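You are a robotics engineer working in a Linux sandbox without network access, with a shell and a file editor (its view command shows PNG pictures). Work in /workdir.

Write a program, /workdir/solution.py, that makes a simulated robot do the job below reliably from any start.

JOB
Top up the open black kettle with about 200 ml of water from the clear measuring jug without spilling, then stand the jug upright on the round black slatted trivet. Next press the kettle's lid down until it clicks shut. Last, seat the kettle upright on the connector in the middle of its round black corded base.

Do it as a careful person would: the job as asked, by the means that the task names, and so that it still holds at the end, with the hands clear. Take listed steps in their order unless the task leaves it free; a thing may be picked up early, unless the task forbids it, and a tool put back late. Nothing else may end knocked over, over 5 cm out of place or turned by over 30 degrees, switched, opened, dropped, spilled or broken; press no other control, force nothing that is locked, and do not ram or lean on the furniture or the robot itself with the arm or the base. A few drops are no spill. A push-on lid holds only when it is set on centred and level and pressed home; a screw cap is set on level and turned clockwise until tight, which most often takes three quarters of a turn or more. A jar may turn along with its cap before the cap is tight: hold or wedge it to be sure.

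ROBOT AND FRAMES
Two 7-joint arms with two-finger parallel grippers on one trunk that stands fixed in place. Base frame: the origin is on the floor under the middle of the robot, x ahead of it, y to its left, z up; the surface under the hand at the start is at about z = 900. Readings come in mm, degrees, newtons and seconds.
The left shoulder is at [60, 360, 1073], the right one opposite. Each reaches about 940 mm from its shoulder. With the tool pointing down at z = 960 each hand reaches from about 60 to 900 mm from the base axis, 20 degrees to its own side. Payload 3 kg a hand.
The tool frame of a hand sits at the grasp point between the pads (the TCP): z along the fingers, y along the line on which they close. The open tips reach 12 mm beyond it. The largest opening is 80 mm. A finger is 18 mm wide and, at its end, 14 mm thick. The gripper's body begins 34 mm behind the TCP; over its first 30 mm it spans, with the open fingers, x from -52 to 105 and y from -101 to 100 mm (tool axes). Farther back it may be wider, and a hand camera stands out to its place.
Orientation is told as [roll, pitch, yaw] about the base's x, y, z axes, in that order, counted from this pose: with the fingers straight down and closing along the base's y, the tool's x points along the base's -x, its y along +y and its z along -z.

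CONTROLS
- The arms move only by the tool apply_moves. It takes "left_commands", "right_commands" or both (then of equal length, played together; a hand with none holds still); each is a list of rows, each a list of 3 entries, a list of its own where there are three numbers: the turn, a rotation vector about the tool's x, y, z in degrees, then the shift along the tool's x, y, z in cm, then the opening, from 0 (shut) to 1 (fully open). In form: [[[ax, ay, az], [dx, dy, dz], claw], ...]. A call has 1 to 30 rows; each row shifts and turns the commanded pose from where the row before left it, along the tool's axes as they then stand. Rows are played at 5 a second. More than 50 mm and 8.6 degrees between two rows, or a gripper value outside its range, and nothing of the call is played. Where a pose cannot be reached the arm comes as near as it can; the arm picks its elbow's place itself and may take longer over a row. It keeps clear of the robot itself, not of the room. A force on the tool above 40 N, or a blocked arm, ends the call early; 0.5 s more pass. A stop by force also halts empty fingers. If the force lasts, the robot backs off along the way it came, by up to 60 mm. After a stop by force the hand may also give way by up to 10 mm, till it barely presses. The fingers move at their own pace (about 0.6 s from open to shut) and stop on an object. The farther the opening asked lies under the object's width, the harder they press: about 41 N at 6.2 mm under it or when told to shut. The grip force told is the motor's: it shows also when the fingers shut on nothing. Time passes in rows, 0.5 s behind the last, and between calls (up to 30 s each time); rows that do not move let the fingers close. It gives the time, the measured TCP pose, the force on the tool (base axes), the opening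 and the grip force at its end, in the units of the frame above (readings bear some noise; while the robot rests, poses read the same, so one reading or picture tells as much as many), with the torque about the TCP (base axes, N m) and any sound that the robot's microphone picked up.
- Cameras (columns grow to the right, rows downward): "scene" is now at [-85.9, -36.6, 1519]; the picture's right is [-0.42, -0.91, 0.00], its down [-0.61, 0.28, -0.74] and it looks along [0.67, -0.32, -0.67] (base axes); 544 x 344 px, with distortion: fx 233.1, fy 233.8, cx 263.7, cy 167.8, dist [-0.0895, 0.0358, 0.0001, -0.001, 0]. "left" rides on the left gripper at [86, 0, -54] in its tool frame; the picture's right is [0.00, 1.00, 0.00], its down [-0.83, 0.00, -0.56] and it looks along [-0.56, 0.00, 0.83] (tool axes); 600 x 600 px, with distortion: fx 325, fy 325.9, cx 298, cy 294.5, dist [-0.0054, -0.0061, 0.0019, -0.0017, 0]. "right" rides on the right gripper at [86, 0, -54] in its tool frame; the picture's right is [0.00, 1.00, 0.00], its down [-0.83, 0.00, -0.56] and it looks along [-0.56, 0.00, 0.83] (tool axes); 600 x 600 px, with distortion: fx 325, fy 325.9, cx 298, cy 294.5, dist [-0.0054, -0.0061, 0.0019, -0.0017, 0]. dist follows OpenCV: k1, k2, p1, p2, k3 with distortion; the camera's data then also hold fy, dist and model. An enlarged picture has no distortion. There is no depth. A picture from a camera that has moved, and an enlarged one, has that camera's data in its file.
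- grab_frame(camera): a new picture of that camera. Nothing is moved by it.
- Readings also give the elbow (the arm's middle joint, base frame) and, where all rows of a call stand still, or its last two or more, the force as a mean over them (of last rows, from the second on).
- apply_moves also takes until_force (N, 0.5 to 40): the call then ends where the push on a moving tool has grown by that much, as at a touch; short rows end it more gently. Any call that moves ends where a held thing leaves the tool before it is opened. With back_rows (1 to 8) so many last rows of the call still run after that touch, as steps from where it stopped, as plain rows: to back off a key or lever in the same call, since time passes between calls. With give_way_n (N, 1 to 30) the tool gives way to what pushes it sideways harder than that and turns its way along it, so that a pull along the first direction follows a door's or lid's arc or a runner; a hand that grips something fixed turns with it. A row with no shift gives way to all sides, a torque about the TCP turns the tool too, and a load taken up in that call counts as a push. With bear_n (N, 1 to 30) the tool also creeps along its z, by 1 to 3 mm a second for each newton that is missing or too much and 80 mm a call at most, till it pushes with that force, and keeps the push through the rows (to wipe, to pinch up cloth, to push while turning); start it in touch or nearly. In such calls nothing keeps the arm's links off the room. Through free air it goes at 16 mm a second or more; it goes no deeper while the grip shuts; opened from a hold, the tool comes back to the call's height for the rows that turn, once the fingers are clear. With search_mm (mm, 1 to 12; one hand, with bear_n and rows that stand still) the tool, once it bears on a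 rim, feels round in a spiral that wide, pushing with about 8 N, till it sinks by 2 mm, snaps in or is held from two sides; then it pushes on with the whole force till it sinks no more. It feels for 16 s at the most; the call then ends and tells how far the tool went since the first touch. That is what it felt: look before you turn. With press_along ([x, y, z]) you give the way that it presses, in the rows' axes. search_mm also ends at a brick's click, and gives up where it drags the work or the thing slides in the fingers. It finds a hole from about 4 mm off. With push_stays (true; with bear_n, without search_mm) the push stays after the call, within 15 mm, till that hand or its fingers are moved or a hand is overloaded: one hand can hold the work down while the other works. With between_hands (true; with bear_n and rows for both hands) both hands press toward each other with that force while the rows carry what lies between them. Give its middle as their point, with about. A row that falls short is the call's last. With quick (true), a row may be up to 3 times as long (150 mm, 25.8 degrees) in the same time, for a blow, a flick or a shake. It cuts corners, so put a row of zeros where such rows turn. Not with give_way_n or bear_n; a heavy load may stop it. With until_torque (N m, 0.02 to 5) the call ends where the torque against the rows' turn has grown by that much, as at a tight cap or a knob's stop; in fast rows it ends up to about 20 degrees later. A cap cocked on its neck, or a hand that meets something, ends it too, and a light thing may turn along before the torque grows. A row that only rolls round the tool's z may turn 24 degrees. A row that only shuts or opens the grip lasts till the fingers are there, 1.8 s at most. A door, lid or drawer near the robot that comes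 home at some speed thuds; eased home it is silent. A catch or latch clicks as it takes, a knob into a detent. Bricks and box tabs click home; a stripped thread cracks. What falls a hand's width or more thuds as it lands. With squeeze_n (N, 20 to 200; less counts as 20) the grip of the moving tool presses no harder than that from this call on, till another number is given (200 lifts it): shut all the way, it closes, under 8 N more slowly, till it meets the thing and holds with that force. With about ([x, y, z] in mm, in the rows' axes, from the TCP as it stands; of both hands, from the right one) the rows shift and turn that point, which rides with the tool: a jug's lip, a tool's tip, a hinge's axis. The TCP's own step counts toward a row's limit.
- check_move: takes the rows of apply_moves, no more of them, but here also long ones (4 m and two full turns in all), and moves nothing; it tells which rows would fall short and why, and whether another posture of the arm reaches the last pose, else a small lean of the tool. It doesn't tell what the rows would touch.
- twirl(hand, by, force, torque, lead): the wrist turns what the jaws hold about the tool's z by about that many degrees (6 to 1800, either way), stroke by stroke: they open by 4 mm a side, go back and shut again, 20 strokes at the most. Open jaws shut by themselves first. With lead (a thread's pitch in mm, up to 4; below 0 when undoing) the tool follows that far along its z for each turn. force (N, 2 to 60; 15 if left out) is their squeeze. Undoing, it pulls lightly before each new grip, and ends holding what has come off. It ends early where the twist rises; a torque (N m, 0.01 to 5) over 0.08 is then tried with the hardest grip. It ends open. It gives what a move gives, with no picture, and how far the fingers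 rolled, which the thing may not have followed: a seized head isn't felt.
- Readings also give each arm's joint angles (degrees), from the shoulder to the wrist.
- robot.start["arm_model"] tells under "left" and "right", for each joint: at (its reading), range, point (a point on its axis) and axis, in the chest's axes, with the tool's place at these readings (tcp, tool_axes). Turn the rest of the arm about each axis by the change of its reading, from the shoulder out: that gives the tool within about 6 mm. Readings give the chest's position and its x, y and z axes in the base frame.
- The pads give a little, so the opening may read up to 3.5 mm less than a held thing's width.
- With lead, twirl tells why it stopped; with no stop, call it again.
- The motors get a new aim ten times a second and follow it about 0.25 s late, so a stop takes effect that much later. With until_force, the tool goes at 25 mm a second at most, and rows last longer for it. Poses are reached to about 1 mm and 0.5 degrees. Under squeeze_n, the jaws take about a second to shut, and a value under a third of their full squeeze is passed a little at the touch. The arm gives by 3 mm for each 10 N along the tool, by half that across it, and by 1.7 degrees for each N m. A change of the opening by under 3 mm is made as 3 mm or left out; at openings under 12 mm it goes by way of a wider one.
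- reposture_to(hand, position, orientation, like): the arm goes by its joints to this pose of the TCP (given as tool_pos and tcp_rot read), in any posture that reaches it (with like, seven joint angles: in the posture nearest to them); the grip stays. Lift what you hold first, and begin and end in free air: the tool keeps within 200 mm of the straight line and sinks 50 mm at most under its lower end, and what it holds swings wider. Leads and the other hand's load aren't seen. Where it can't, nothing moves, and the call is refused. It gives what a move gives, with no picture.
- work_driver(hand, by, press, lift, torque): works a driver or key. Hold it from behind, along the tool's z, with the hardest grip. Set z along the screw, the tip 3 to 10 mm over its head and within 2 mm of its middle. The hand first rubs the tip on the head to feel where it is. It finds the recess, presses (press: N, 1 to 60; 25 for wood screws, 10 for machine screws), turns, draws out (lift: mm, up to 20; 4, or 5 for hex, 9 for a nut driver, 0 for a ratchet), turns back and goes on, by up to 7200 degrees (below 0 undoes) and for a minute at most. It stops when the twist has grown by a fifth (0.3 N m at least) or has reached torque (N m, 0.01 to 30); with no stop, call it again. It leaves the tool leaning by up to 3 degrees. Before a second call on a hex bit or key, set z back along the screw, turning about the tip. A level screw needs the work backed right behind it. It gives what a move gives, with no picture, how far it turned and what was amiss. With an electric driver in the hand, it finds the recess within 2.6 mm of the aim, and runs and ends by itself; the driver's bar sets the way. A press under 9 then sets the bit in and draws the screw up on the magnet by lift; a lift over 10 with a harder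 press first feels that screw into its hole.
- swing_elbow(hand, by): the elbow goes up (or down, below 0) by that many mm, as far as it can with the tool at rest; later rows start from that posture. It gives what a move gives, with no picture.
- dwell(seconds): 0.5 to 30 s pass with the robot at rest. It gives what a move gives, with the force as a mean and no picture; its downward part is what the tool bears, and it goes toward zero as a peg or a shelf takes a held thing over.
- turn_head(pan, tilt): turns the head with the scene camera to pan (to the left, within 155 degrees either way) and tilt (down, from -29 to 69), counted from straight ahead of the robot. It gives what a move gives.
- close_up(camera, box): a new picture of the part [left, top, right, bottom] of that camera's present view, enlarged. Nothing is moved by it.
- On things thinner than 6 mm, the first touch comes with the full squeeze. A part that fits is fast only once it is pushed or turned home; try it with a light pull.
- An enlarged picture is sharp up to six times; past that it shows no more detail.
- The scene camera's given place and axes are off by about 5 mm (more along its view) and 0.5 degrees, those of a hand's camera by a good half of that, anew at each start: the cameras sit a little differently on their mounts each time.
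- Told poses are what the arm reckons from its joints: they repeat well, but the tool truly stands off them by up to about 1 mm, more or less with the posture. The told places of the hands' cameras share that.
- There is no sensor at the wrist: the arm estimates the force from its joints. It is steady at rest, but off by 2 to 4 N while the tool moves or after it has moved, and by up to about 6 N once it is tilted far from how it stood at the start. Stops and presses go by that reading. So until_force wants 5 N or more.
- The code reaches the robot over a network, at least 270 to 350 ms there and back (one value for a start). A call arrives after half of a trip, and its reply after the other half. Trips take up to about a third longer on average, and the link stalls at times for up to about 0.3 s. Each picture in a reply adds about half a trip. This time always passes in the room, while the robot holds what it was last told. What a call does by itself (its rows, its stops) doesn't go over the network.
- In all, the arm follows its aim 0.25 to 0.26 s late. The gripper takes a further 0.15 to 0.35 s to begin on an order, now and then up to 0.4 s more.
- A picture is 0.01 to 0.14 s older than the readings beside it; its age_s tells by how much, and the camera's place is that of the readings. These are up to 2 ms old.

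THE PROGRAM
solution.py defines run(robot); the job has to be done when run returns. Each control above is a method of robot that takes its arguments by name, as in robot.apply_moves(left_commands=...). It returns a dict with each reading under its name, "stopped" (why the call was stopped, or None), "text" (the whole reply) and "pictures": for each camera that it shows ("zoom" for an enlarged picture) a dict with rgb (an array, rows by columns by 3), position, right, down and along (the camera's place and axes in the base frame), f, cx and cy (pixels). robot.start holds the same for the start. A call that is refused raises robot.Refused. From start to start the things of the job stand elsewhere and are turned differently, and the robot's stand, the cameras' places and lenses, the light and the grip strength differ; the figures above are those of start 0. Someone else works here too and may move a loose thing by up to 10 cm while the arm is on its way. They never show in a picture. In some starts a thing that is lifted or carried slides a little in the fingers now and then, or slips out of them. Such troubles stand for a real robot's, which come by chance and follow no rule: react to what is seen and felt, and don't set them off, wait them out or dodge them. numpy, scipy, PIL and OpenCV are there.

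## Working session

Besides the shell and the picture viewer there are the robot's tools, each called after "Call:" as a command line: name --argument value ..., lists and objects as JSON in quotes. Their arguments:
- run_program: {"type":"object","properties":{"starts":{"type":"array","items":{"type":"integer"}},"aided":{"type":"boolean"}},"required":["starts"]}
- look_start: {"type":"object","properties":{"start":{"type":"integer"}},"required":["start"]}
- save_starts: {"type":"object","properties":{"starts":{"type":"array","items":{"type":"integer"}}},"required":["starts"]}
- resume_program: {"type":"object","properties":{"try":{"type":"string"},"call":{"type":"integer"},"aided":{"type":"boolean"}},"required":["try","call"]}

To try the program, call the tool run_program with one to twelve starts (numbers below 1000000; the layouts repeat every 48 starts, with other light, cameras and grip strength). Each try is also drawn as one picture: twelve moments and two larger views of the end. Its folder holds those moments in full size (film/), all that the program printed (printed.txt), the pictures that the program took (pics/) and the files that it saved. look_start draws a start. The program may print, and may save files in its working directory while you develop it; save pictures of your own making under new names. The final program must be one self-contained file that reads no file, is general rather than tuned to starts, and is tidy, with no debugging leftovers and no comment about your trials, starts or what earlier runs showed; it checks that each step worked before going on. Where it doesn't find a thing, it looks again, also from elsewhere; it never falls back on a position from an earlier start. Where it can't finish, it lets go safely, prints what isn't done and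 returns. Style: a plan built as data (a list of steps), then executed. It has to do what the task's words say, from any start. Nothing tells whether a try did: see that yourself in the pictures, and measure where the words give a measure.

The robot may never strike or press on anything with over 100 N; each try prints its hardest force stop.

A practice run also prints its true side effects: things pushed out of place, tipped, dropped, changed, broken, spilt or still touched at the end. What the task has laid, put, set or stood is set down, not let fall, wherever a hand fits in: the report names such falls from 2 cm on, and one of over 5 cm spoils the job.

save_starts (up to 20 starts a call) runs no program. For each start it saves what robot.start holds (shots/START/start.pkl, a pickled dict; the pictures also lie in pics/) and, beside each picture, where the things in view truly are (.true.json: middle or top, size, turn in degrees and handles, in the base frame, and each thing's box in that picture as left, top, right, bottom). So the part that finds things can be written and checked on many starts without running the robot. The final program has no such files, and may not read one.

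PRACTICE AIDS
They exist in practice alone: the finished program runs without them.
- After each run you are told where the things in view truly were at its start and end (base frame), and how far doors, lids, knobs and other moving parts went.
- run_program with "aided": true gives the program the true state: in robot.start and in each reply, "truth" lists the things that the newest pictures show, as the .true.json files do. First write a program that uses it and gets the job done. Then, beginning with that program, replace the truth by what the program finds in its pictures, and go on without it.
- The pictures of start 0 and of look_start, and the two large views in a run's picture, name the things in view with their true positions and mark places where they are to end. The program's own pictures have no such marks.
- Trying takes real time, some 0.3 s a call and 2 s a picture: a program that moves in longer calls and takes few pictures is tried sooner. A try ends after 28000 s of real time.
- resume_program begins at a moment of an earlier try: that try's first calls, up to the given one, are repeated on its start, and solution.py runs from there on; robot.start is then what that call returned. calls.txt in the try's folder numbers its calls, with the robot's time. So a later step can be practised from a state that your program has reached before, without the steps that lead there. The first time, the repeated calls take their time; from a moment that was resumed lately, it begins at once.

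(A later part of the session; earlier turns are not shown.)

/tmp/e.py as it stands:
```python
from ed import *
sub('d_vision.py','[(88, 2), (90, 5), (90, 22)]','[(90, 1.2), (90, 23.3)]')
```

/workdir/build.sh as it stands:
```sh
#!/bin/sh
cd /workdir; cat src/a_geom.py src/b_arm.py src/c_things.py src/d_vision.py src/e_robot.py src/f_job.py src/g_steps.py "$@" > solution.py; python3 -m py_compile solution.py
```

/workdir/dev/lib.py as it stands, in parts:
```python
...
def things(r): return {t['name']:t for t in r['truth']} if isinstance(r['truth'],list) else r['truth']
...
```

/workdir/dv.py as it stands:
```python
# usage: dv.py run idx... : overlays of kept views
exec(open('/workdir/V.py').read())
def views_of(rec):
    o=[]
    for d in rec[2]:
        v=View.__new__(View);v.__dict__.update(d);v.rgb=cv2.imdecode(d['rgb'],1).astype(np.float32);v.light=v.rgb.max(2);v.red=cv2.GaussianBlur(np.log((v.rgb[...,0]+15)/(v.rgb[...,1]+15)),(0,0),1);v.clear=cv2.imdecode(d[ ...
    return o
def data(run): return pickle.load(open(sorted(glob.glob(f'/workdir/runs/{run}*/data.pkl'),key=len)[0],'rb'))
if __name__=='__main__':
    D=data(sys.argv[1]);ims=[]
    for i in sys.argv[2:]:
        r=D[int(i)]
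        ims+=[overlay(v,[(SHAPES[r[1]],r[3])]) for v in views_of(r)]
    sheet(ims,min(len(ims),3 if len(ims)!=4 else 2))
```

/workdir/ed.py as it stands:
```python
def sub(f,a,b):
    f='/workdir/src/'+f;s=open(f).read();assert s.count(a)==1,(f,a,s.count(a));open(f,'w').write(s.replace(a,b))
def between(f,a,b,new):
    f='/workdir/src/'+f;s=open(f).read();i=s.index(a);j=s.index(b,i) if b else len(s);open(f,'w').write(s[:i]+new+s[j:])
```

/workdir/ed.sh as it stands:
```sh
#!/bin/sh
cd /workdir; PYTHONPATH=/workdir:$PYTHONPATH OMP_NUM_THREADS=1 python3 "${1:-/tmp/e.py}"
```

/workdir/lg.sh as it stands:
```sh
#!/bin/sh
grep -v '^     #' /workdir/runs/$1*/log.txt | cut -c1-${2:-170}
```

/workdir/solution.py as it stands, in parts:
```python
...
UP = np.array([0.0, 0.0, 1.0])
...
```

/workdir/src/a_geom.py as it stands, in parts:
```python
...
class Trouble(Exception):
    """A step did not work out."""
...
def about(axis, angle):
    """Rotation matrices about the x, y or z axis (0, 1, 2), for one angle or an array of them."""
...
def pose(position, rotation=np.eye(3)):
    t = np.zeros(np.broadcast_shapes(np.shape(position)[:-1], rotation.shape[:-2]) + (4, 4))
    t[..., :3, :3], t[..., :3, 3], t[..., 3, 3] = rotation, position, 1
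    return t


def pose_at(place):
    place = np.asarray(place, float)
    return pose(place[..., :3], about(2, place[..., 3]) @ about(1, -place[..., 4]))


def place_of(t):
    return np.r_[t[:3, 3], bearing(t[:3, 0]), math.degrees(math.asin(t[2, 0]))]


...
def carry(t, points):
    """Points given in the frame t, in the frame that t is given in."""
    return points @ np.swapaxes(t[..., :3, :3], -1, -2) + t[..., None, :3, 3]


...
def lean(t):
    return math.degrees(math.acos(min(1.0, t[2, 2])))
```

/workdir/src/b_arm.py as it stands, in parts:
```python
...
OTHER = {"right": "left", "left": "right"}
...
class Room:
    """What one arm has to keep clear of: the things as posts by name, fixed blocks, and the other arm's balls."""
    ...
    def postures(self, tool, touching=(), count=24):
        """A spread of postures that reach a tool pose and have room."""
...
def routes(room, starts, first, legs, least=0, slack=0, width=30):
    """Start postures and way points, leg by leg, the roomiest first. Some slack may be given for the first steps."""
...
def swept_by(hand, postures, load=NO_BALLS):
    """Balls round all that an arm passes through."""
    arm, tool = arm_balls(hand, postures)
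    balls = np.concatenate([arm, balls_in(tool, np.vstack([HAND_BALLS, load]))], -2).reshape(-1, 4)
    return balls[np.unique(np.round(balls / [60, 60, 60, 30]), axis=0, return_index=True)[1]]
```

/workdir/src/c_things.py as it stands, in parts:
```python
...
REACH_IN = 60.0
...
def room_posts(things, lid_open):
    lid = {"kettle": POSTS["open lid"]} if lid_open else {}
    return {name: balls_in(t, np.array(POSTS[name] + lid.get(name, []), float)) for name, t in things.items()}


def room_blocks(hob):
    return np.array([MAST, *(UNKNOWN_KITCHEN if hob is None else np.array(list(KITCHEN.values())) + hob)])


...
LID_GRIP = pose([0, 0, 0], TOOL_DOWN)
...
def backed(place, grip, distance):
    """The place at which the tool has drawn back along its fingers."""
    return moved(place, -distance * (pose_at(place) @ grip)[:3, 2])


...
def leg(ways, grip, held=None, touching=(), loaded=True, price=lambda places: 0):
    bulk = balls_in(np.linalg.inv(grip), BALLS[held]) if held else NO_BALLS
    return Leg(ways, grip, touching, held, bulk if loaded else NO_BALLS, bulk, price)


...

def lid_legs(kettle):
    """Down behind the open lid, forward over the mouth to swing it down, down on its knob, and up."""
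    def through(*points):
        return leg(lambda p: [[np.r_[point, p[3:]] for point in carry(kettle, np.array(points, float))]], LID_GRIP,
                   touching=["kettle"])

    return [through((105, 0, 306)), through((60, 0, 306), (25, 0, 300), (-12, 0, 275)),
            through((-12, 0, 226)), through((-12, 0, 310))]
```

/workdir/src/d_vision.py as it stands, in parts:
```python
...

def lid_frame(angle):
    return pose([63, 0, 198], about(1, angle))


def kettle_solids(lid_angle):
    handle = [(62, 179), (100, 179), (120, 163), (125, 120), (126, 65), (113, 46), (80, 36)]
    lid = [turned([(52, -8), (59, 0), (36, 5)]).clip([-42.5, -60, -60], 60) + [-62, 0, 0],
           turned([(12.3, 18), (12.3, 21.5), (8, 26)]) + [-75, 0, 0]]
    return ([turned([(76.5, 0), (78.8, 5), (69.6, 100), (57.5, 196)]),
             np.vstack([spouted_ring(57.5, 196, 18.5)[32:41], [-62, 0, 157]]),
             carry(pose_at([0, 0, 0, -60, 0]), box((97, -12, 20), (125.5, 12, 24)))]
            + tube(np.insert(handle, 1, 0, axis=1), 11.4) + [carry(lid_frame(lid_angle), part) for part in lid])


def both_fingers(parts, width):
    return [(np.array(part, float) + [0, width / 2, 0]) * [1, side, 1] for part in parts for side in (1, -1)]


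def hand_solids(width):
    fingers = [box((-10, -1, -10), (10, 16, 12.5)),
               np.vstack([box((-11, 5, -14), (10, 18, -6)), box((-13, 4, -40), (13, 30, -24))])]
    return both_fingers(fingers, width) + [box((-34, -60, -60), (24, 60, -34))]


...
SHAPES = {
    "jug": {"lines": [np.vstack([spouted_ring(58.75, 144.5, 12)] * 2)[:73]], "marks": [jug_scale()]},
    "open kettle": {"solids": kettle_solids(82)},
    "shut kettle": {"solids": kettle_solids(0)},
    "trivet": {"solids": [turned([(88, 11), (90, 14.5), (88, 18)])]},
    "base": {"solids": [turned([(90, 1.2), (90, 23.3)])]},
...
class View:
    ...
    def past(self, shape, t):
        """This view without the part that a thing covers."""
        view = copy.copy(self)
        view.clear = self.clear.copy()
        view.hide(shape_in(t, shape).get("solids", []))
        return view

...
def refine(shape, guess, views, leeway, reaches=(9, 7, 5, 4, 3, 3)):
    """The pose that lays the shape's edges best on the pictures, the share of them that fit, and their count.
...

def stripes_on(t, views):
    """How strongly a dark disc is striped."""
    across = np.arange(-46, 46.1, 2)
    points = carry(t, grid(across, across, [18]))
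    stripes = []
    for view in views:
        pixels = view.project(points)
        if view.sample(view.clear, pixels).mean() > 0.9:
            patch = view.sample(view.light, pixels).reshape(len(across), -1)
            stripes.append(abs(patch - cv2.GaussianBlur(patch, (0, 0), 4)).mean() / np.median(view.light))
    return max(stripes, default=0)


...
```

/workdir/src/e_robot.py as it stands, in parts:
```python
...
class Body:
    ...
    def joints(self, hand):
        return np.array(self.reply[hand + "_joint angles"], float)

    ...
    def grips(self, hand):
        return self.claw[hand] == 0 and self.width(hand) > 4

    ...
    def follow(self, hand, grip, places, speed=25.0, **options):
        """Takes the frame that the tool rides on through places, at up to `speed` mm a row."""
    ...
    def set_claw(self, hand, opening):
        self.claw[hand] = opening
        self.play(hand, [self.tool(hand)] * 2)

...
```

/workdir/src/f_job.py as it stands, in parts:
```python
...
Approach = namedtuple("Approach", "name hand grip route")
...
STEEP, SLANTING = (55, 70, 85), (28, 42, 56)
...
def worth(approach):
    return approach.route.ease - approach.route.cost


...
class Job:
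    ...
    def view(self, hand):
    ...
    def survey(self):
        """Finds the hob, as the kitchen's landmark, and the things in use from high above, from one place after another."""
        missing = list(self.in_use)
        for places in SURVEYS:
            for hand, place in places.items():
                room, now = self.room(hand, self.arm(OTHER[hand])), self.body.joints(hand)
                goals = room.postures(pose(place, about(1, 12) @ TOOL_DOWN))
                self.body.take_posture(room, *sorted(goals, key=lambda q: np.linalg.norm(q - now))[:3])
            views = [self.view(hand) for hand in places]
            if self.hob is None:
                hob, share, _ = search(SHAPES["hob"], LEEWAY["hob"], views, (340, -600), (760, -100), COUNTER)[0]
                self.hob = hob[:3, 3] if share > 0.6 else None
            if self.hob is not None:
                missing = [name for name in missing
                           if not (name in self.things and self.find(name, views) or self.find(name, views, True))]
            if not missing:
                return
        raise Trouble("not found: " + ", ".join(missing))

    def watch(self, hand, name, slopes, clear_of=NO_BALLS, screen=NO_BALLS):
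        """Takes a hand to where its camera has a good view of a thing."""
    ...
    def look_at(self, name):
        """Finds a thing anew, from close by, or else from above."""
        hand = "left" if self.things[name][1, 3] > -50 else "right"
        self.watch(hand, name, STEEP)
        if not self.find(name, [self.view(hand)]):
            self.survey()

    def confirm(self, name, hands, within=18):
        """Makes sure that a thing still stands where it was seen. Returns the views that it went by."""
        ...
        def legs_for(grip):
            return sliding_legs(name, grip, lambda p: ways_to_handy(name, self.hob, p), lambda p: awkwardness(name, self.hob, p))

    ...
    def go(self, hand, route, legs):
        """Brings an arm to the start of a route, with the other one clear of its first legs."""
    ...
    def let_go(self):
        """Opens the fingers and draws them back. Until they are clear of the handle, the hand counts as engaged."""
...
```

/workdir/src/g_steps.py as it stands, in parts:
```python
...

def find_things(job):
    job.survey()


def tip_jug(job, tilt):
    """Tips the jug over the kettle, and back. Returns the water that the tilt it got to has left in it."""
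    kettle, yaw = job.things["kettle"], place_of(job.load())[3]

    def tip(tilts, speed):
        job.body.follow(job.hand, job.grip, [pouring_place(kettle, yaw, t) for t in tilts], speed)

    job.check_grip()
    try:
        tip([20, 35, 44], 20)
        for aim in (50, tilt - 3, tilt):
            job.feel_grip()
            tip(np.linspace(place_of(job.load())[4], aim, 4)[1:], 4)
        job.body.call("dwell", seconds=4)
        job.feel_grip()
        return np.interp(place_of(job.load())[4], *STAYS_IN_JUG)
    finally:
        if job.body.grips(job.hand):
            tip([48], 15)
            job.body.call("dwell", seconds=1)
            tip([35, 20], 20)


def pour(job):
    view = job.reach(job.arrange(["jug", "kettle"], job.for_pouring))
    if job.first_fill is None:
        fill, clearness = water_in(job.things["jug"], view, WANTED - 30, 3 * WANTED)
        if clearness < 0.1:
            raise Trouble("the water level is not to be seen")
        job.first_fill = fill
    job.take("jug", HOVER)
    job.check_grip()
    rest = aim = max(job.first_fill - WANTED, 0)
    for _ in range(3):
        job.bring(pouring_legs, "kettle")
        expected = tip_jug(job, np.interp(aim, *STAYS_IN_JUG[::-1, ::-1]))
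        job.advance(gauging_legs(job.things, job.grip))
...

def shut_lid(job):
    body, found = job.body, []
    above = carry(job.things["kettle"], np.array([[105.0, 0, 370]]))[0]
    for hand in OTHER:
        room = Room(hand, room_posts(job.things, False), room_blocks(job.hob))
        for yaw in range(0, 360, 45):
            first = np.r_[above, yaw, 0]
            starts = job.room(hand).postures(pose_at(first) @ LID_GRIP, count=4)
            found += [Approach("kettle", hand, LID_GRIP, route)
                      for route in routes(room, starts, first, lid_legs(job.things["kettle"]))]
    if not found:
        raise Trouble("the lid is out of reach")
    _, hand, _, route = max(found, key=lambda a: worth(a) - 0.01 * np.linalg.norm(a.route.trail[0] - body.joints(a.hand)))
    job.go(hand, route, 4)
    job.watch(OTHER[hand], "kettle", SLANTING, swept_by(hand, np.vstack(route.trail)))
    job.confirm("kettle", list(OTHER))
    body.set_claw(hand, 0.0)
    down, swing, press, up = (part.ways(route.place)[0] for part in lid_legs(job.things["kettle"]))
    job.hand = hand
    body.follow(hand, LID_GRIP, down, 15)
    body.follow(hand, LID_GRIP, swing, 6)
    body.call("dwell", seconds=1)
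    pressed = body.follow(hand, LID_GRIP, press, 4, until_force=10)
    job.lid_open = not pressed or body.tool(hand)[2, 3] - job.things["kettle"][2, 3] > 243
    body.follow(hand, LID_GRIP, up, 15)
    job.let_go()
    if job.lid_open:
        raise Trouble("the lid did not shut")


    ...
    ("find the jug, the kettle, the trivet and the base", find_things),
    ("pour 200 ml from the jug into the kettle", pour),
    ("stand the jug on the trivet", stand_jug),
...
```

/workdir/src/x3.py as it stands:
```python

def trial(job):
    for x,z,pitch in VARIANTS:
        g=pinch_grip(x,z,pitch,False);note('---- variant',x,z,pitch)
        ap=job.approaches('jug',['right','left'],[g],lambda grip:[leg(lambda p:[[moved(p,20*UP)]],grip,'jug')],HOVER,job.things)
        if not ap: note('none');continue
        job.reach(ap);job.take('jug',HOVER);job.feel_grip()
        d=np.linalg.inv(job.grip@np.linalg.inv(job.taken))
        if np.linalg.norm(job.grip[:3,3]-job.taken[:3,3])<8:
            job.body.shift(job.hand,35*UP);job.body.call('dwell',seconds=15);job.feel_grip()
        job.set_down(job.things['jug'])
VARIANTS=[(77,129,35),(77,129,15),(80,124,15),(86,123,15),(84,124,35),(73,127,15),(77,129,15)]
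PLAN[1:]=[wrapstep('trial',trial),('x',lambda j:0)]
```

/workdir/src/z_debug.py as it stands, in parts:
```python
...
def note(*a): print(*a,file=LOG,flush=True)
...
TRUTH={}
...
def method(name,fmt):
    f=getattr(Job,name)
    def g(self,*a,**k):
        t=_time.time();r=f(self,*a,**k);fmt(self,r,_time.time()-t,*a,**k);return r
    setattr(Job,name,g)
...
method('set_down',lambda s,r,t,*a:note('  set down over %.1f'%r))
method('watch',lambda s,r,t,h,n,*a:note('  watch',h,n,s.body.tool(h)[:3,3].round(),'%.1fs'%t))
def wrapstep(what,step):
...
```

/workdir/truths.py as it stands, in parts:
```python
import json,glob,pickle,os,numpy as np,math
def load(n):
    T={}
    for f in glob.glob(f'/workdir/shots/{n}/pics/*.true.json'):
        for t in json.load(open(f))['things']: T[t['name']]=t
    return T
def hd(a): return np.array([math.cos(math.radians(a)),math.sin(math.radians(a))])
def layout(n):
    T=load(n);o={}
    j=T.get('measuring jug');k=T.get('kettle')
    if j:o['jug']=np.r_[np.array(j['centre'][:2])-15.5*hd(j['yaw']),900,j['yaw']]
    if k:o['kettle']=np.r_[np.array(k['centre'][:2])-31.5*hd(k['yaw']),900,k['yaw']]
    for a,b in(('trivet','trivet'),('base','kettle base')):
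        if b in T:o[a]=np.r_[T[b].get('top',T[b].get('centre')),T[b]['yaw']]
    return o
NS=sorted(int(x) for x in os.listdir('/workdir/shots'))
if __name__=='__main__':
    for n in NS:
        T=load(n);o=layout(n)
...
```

```bash
cd /workdir && grep -h -m1 'search open kettle' runs/029*/log.txt runs/03[03]*/log.txt | sed 's/.*kettle \[[^]]*\] \([0-9.]* [0-9]*\).*/\1/' | tr '\n' ','; python3 -c "
from truths import *
print(layout(33))"; cat > tl.py <<'EOF'
import sys;sys.argv=['x']
exec(open('/workdir/dv.py').read().split("if __name__")[0])
def lid_share(t,V): return refine(SHAPES['open kettle'],t,[v.past(SHAPES['shut kettle'],t@pose(3*UP)) for v in V],[1,1,1,0,0,1],(5,4))[1:]
o=[];p=[]
for f in sorted(glob.glob('runs/029*/data.pkl')+glob.glob('runs/03[03]*/data.pkl')):
    D=pickle.load(open(f,'rb'));r=[r for r in D if r[:2]==('search','open kettle')][0];o.append('%.2f/%d'%lid_share(r[3],views_of(r)))
    r=[r for r in D if r[:2]==('search','shut kettle')]
    if r: p.append('%.2f/%d'%lid_share(r[0][3],views_of(r[0])))
print(*o);print(*p)
EOF
./ed.sh tl.py
```

```text
0.91 264,0.81 226,0.84 264,0.83 267,0.98 306,0.89 260,0.92 343,0.94 243,0.93 345,0.91 415,0.88 303,0.92 330,0.93 354,0.76 341,0.92 275,0.92 260,0.93 358,0.92 270,0.85 315,0.90 318,0.84 284,0.89 284,0.91 295,0.89 312,0.92 274,0.93 309,0.92 232,0.89 278,0.92 313,0.91 344,{'jug': array([ 239.48545089, -113.55660546,  900.        ,   61.        ]), 'kettle': array([251.25      , 231.27980022, 900.        , -60.        ]), 'trivet': array([ 494., -131.,  918.,  -91.]), 'base': array([846., 293., 917.,  46.])}
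0.89/27 0.93/55 0.93/46 0.86/37 0.98/41 0.93/41 0.93/92 1.00/30 0.96/89 0.84/94 0.96/51 1.00/69 1.00/83 0.96/24 1.00/14 1.00/17 0.98/66 1.00/20 0.86/28 0.90/31 1.00/19 1.00/15 1.00/14 1.00/28 1.00/23 0.95/59 1.00/20 0.85/20 1.00/55 1.00/20
0.14/97 0.00/2 0.05/39 0.04/185 0.13/89 0.06/34 0.11/70 0.07/157 0.12/136 0.30/33 0.45/22 0.34/56 0.17/174 0.08/200 0.09/195 0.09/213 0.06/34 0.07/103 0.06/192 0.15/208 0.09/203 0.08/192 0.04/103 0.09/173 0.07/202 0.10/122 0.04/71 0.29/21 0.09/195
```

```bash
cd /workdir && cat > /tmp/e.py <<'EOF'
from ed import *
between('d_vision.py','def lid_frame','def kettle_solids','')
between('c_things.py','def lid_legs',None,'''def lid_frame(angle):
    return pose([63, 0, 198], about(1, angle))


def opening_legs(kettle):
    """Down to a shut lid's knob, round the hinge with the tool leaning back as it goes, and away."""
    arc = [np.r_[(kettle @ lid_frame(angle) @ [-75, 0, 22, 1])[:3], place_of(kettle)[3], -0.7 * angle]
           for angle in np.linspace(0, 81, 10)]
    return [leg(lambda p, way=way: [way], LID_GRIP, touching=["kettle"])
            for way in (arc[:1], arc[1:], [backed(arc[-1], LID_GRIP, REACH_IN)])]


def shutting_legs(kettle):
    """Down behind the open lid, forward over the mouth to swing it down, down on its knob, and up."""
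    def through(*points):
        return leg(lambda p: [[np.r_[point, p[3:]] for point in carry(kettle, np.array(points, float))]], LID_GRIP,
                   touching=["kettle"])

    return [through((105, 0, 306)), through((60, 0, 306), (25, 0, 300), (-12, 0, 275)),
            through((-12, 0, 226)), through((-12, 0, 310))]


''')
sub('d_vision.py','def stripes_on','''def lid_stands_open(kettle, views):
    """Whether the outline of an open lid shows over the kettle, or at least is not seen to be missing."""
    views = [view.past(SHAPES["shut kettle"], kettle @ pose(3 * UP)) for view in views]
    _, share, count = refine(SHAPES["open kettle"], kettle, views, [1, 1, 1, 0, 0, 1], (5, 4))
    return share > 0.55 or count < 10


def stripes_on''')
sub('f_job.py','''            if not missing:
                return
''','''            if not missing:
                return views
''')
sub('f_job.py','''from high above, from one place after another."""''','''from high above, from one place after another.

        Returns the last views.
        """''')
between('g_steps.py','def find_things','def tip_jug','''def find_things(job):
    views = job.survey()
    job.lid_open = lid_stands_open(job.things["kettle"], views)


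def reach_lid(job, over, turns, legs_for):
    """Brings a hand, pointing down, to a point over the kettle. Returns that hand and its ways on from there."""
    kettle, found = job.things["kettle"], []
    for hand, turn in itertools.product(OTHER, turns):
        room = Room(hand, room_posts(job.things, False), room_blocks(job.hob))
        first = place_of(kettle @ pose_at([*over, turn, 0]))
        starts = job.room(hand).postures(pose_at(first) @ LID_GRIP, count=6)
        found += [Approach("kettle", hand, LID_GRIP, route) for route in routes(room, starts, first, legs_for(kettle))]
    if not found:
        raise Trouble("the lid is out of reach")
    _, hand, _, route = max(found, key=lambda a: worth(a) - 0.01 * math.dist(a.route.trail[0][0], job.body.joints(a.hand)))
    job.go(hand, route, len(route.ways))
    job.watch(OTHER[hand], "kettle", SLANTING, swept_by(hand, np.vstack(route.trail)))
    job.confirm("kettle", list(OTHER))
    job.hand = hand
    return hand, [part.ways(route.place)[0] for part in legs_for(job.things["kettle"])]


def open_lid(job):
    """The lid should stand open. If it has fallen shut, it is lifted by its knob."""
    if job.lid_open:
        return
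    hand, (down, arc, _) = reach_lid(job, (-12, 0, 290), [0], opening_legs)
    job.body.follow(hand, LID_GRIP, down, 10)
    job.body.set_claw(hand, 0.0)
    if not job.body.grips(hand) or job.body.follow(hand, LID_GRIP, arc, 5, until_force=12):
        raise Trouble("the lid does not come up")
    job.let_go()
    job.lid_open = True
    job.look_at("kettle")
    job.lid_open = lid_stands_open(job.things["kettle"], [job.view(hand) for hand in OTHER])
    if not job.lid_open:
        raise Trouble("the lid does not stay open")


''')
between('g_steps.py','def shut_lid','    body.follow(hand, LID_GRIP, down, 15)','''def shut_lid(job):
    body = job.body
    hand, (down, swing, press, up) = reach_lid(job, (105, 0, 370), range(0, 360, 45), shutting_legs)
    body.set_claw(hand, 0.0)
''')
sub('g_steps.py','''    ("pour 200''','''    ("have the kettle's lid open", open_lid),
    ("pour 200''')
s=open('/workdir/src/z_debug.py').read()
s=s.replace("method('watch'","method('kettle_in_seat',lambda s,r,t:note('  seated',r[:3,3],'lean %.1f'%lean(r),'kettle',place_of(s.things['kettle']),'base',s.things['base'][:3,3],'true',TRUTH.get('kettle'),TRUTH.get('base')))\nlogged('lid_stands_open',lambda r,*a:note('  lid open',r))\nmethod('watch'")
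open('/workdir/src/z_debug.py','w').write(s)
EOF
./ed.sh; grep -n lid_legs src/*.py toff.py; printf '\nPLAN[2:]=[("x",lambda j:0)]\nATTEMPTS=1\n' > src/x3.py; ./build.sh src/z_debug.py src/x3.py
```

```text
(no output)
```

Call:
run_program --starts '[33]' --aided true

```text
start 33: the program ran to its end; ended at 12 s after 8 calls; force stops 0; side effects: none; picture: runs/036_start33/film.png
truly, at the start (base frame, mm): measuring jug middle [247.0, -100.0, 972.0], turned 61.0 degrees; kettle middle [267.0, 204.0, 998.0], turned -60.0 degrees; trivet top [494.0, -131.0, 918.0], turned -91.0 degrees; kettle lid middle [253.0, 229.0, 1099.0], turned to -0.0 degrees (shut 0.0, open 82.0); kettle base top [846.0, 293.0, 917.0], turned 46.0 degrees; tap spout middle [612.0, 640.0, 1172.0], turned to 0.0 degrees (shut 0.0, open 60.0)
truly, at the end (base frame, mm): measuring jug middle [247.0, -100.0, 972.0], turned 61.0 degrees; kettle middle [267.0, 204.0, 998.0], turned -60.0 degrees; trivet top [494.0, -131.0, 918.0], turned -91.0 degrees; kettle lid middle [253.0, 229.0, 1099.0], turned to -0.0 degrees (shut 0.0, open 82.0); kettle base top [846.0, 293.0, 917.0], turned 46.0 degrees; tap spout middle [612.0, 640.0, 1172.0], turned to 0.0 degrees (shut 0.0, open 60.0)
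truly, parts that move: kettle lid turns from 0 (shut) to 82 (open) degrees: -0 at the start, -0 to -0 on the way, -0 at the end; tap spout turns from 0 (shut) to 60 (open) degrees: 0 at the start, 0 to 0 on the way, 0 at the end
Done.
```

```bash
cd /workdir; ./lg.sh 036 220 | tr -s ' '
```

```text
== find the jug, the kettle, the trivet and the base t 0.0 call 0
 search hob [ 450.8 -352.5 0. ] 0.57 218 | [ 663.8 -352.5 0. ] 0.44 184 err 
 search hob [ 450.6 -352.5 0. ] 0.75 122 | [451.1 -51.8 -0. ] 0.39 305 err 
 search open kettle [252.6 231.1 -61.3] 0.75 273 | [231.9 218.5 -48.8] 0.48 283 err [ 1.4 -0.2 -1.3]
 search jug [ 239.2 -114.3 62.1] 0.73 88 | [ 461. -139.9 -87.5] 0.70 66 err [-0.3 -0.7 1.1]
 search trivet [ 493.9 -132.8 -0. ] 0.99 132 | [839.4 290.9 -0. ] 0.81 91 err [-0.1 -1.8 -0. ]
 search base [ 492.7 -133.4 902.1 6.4] 0.96 134 | [846.9 290. 900.5 0.5] 0.85 93 err [-353.3 -426.4 0.2]
 lid open True
== have the kettle's lid open t 10.9 call 8
end t 10.9
```

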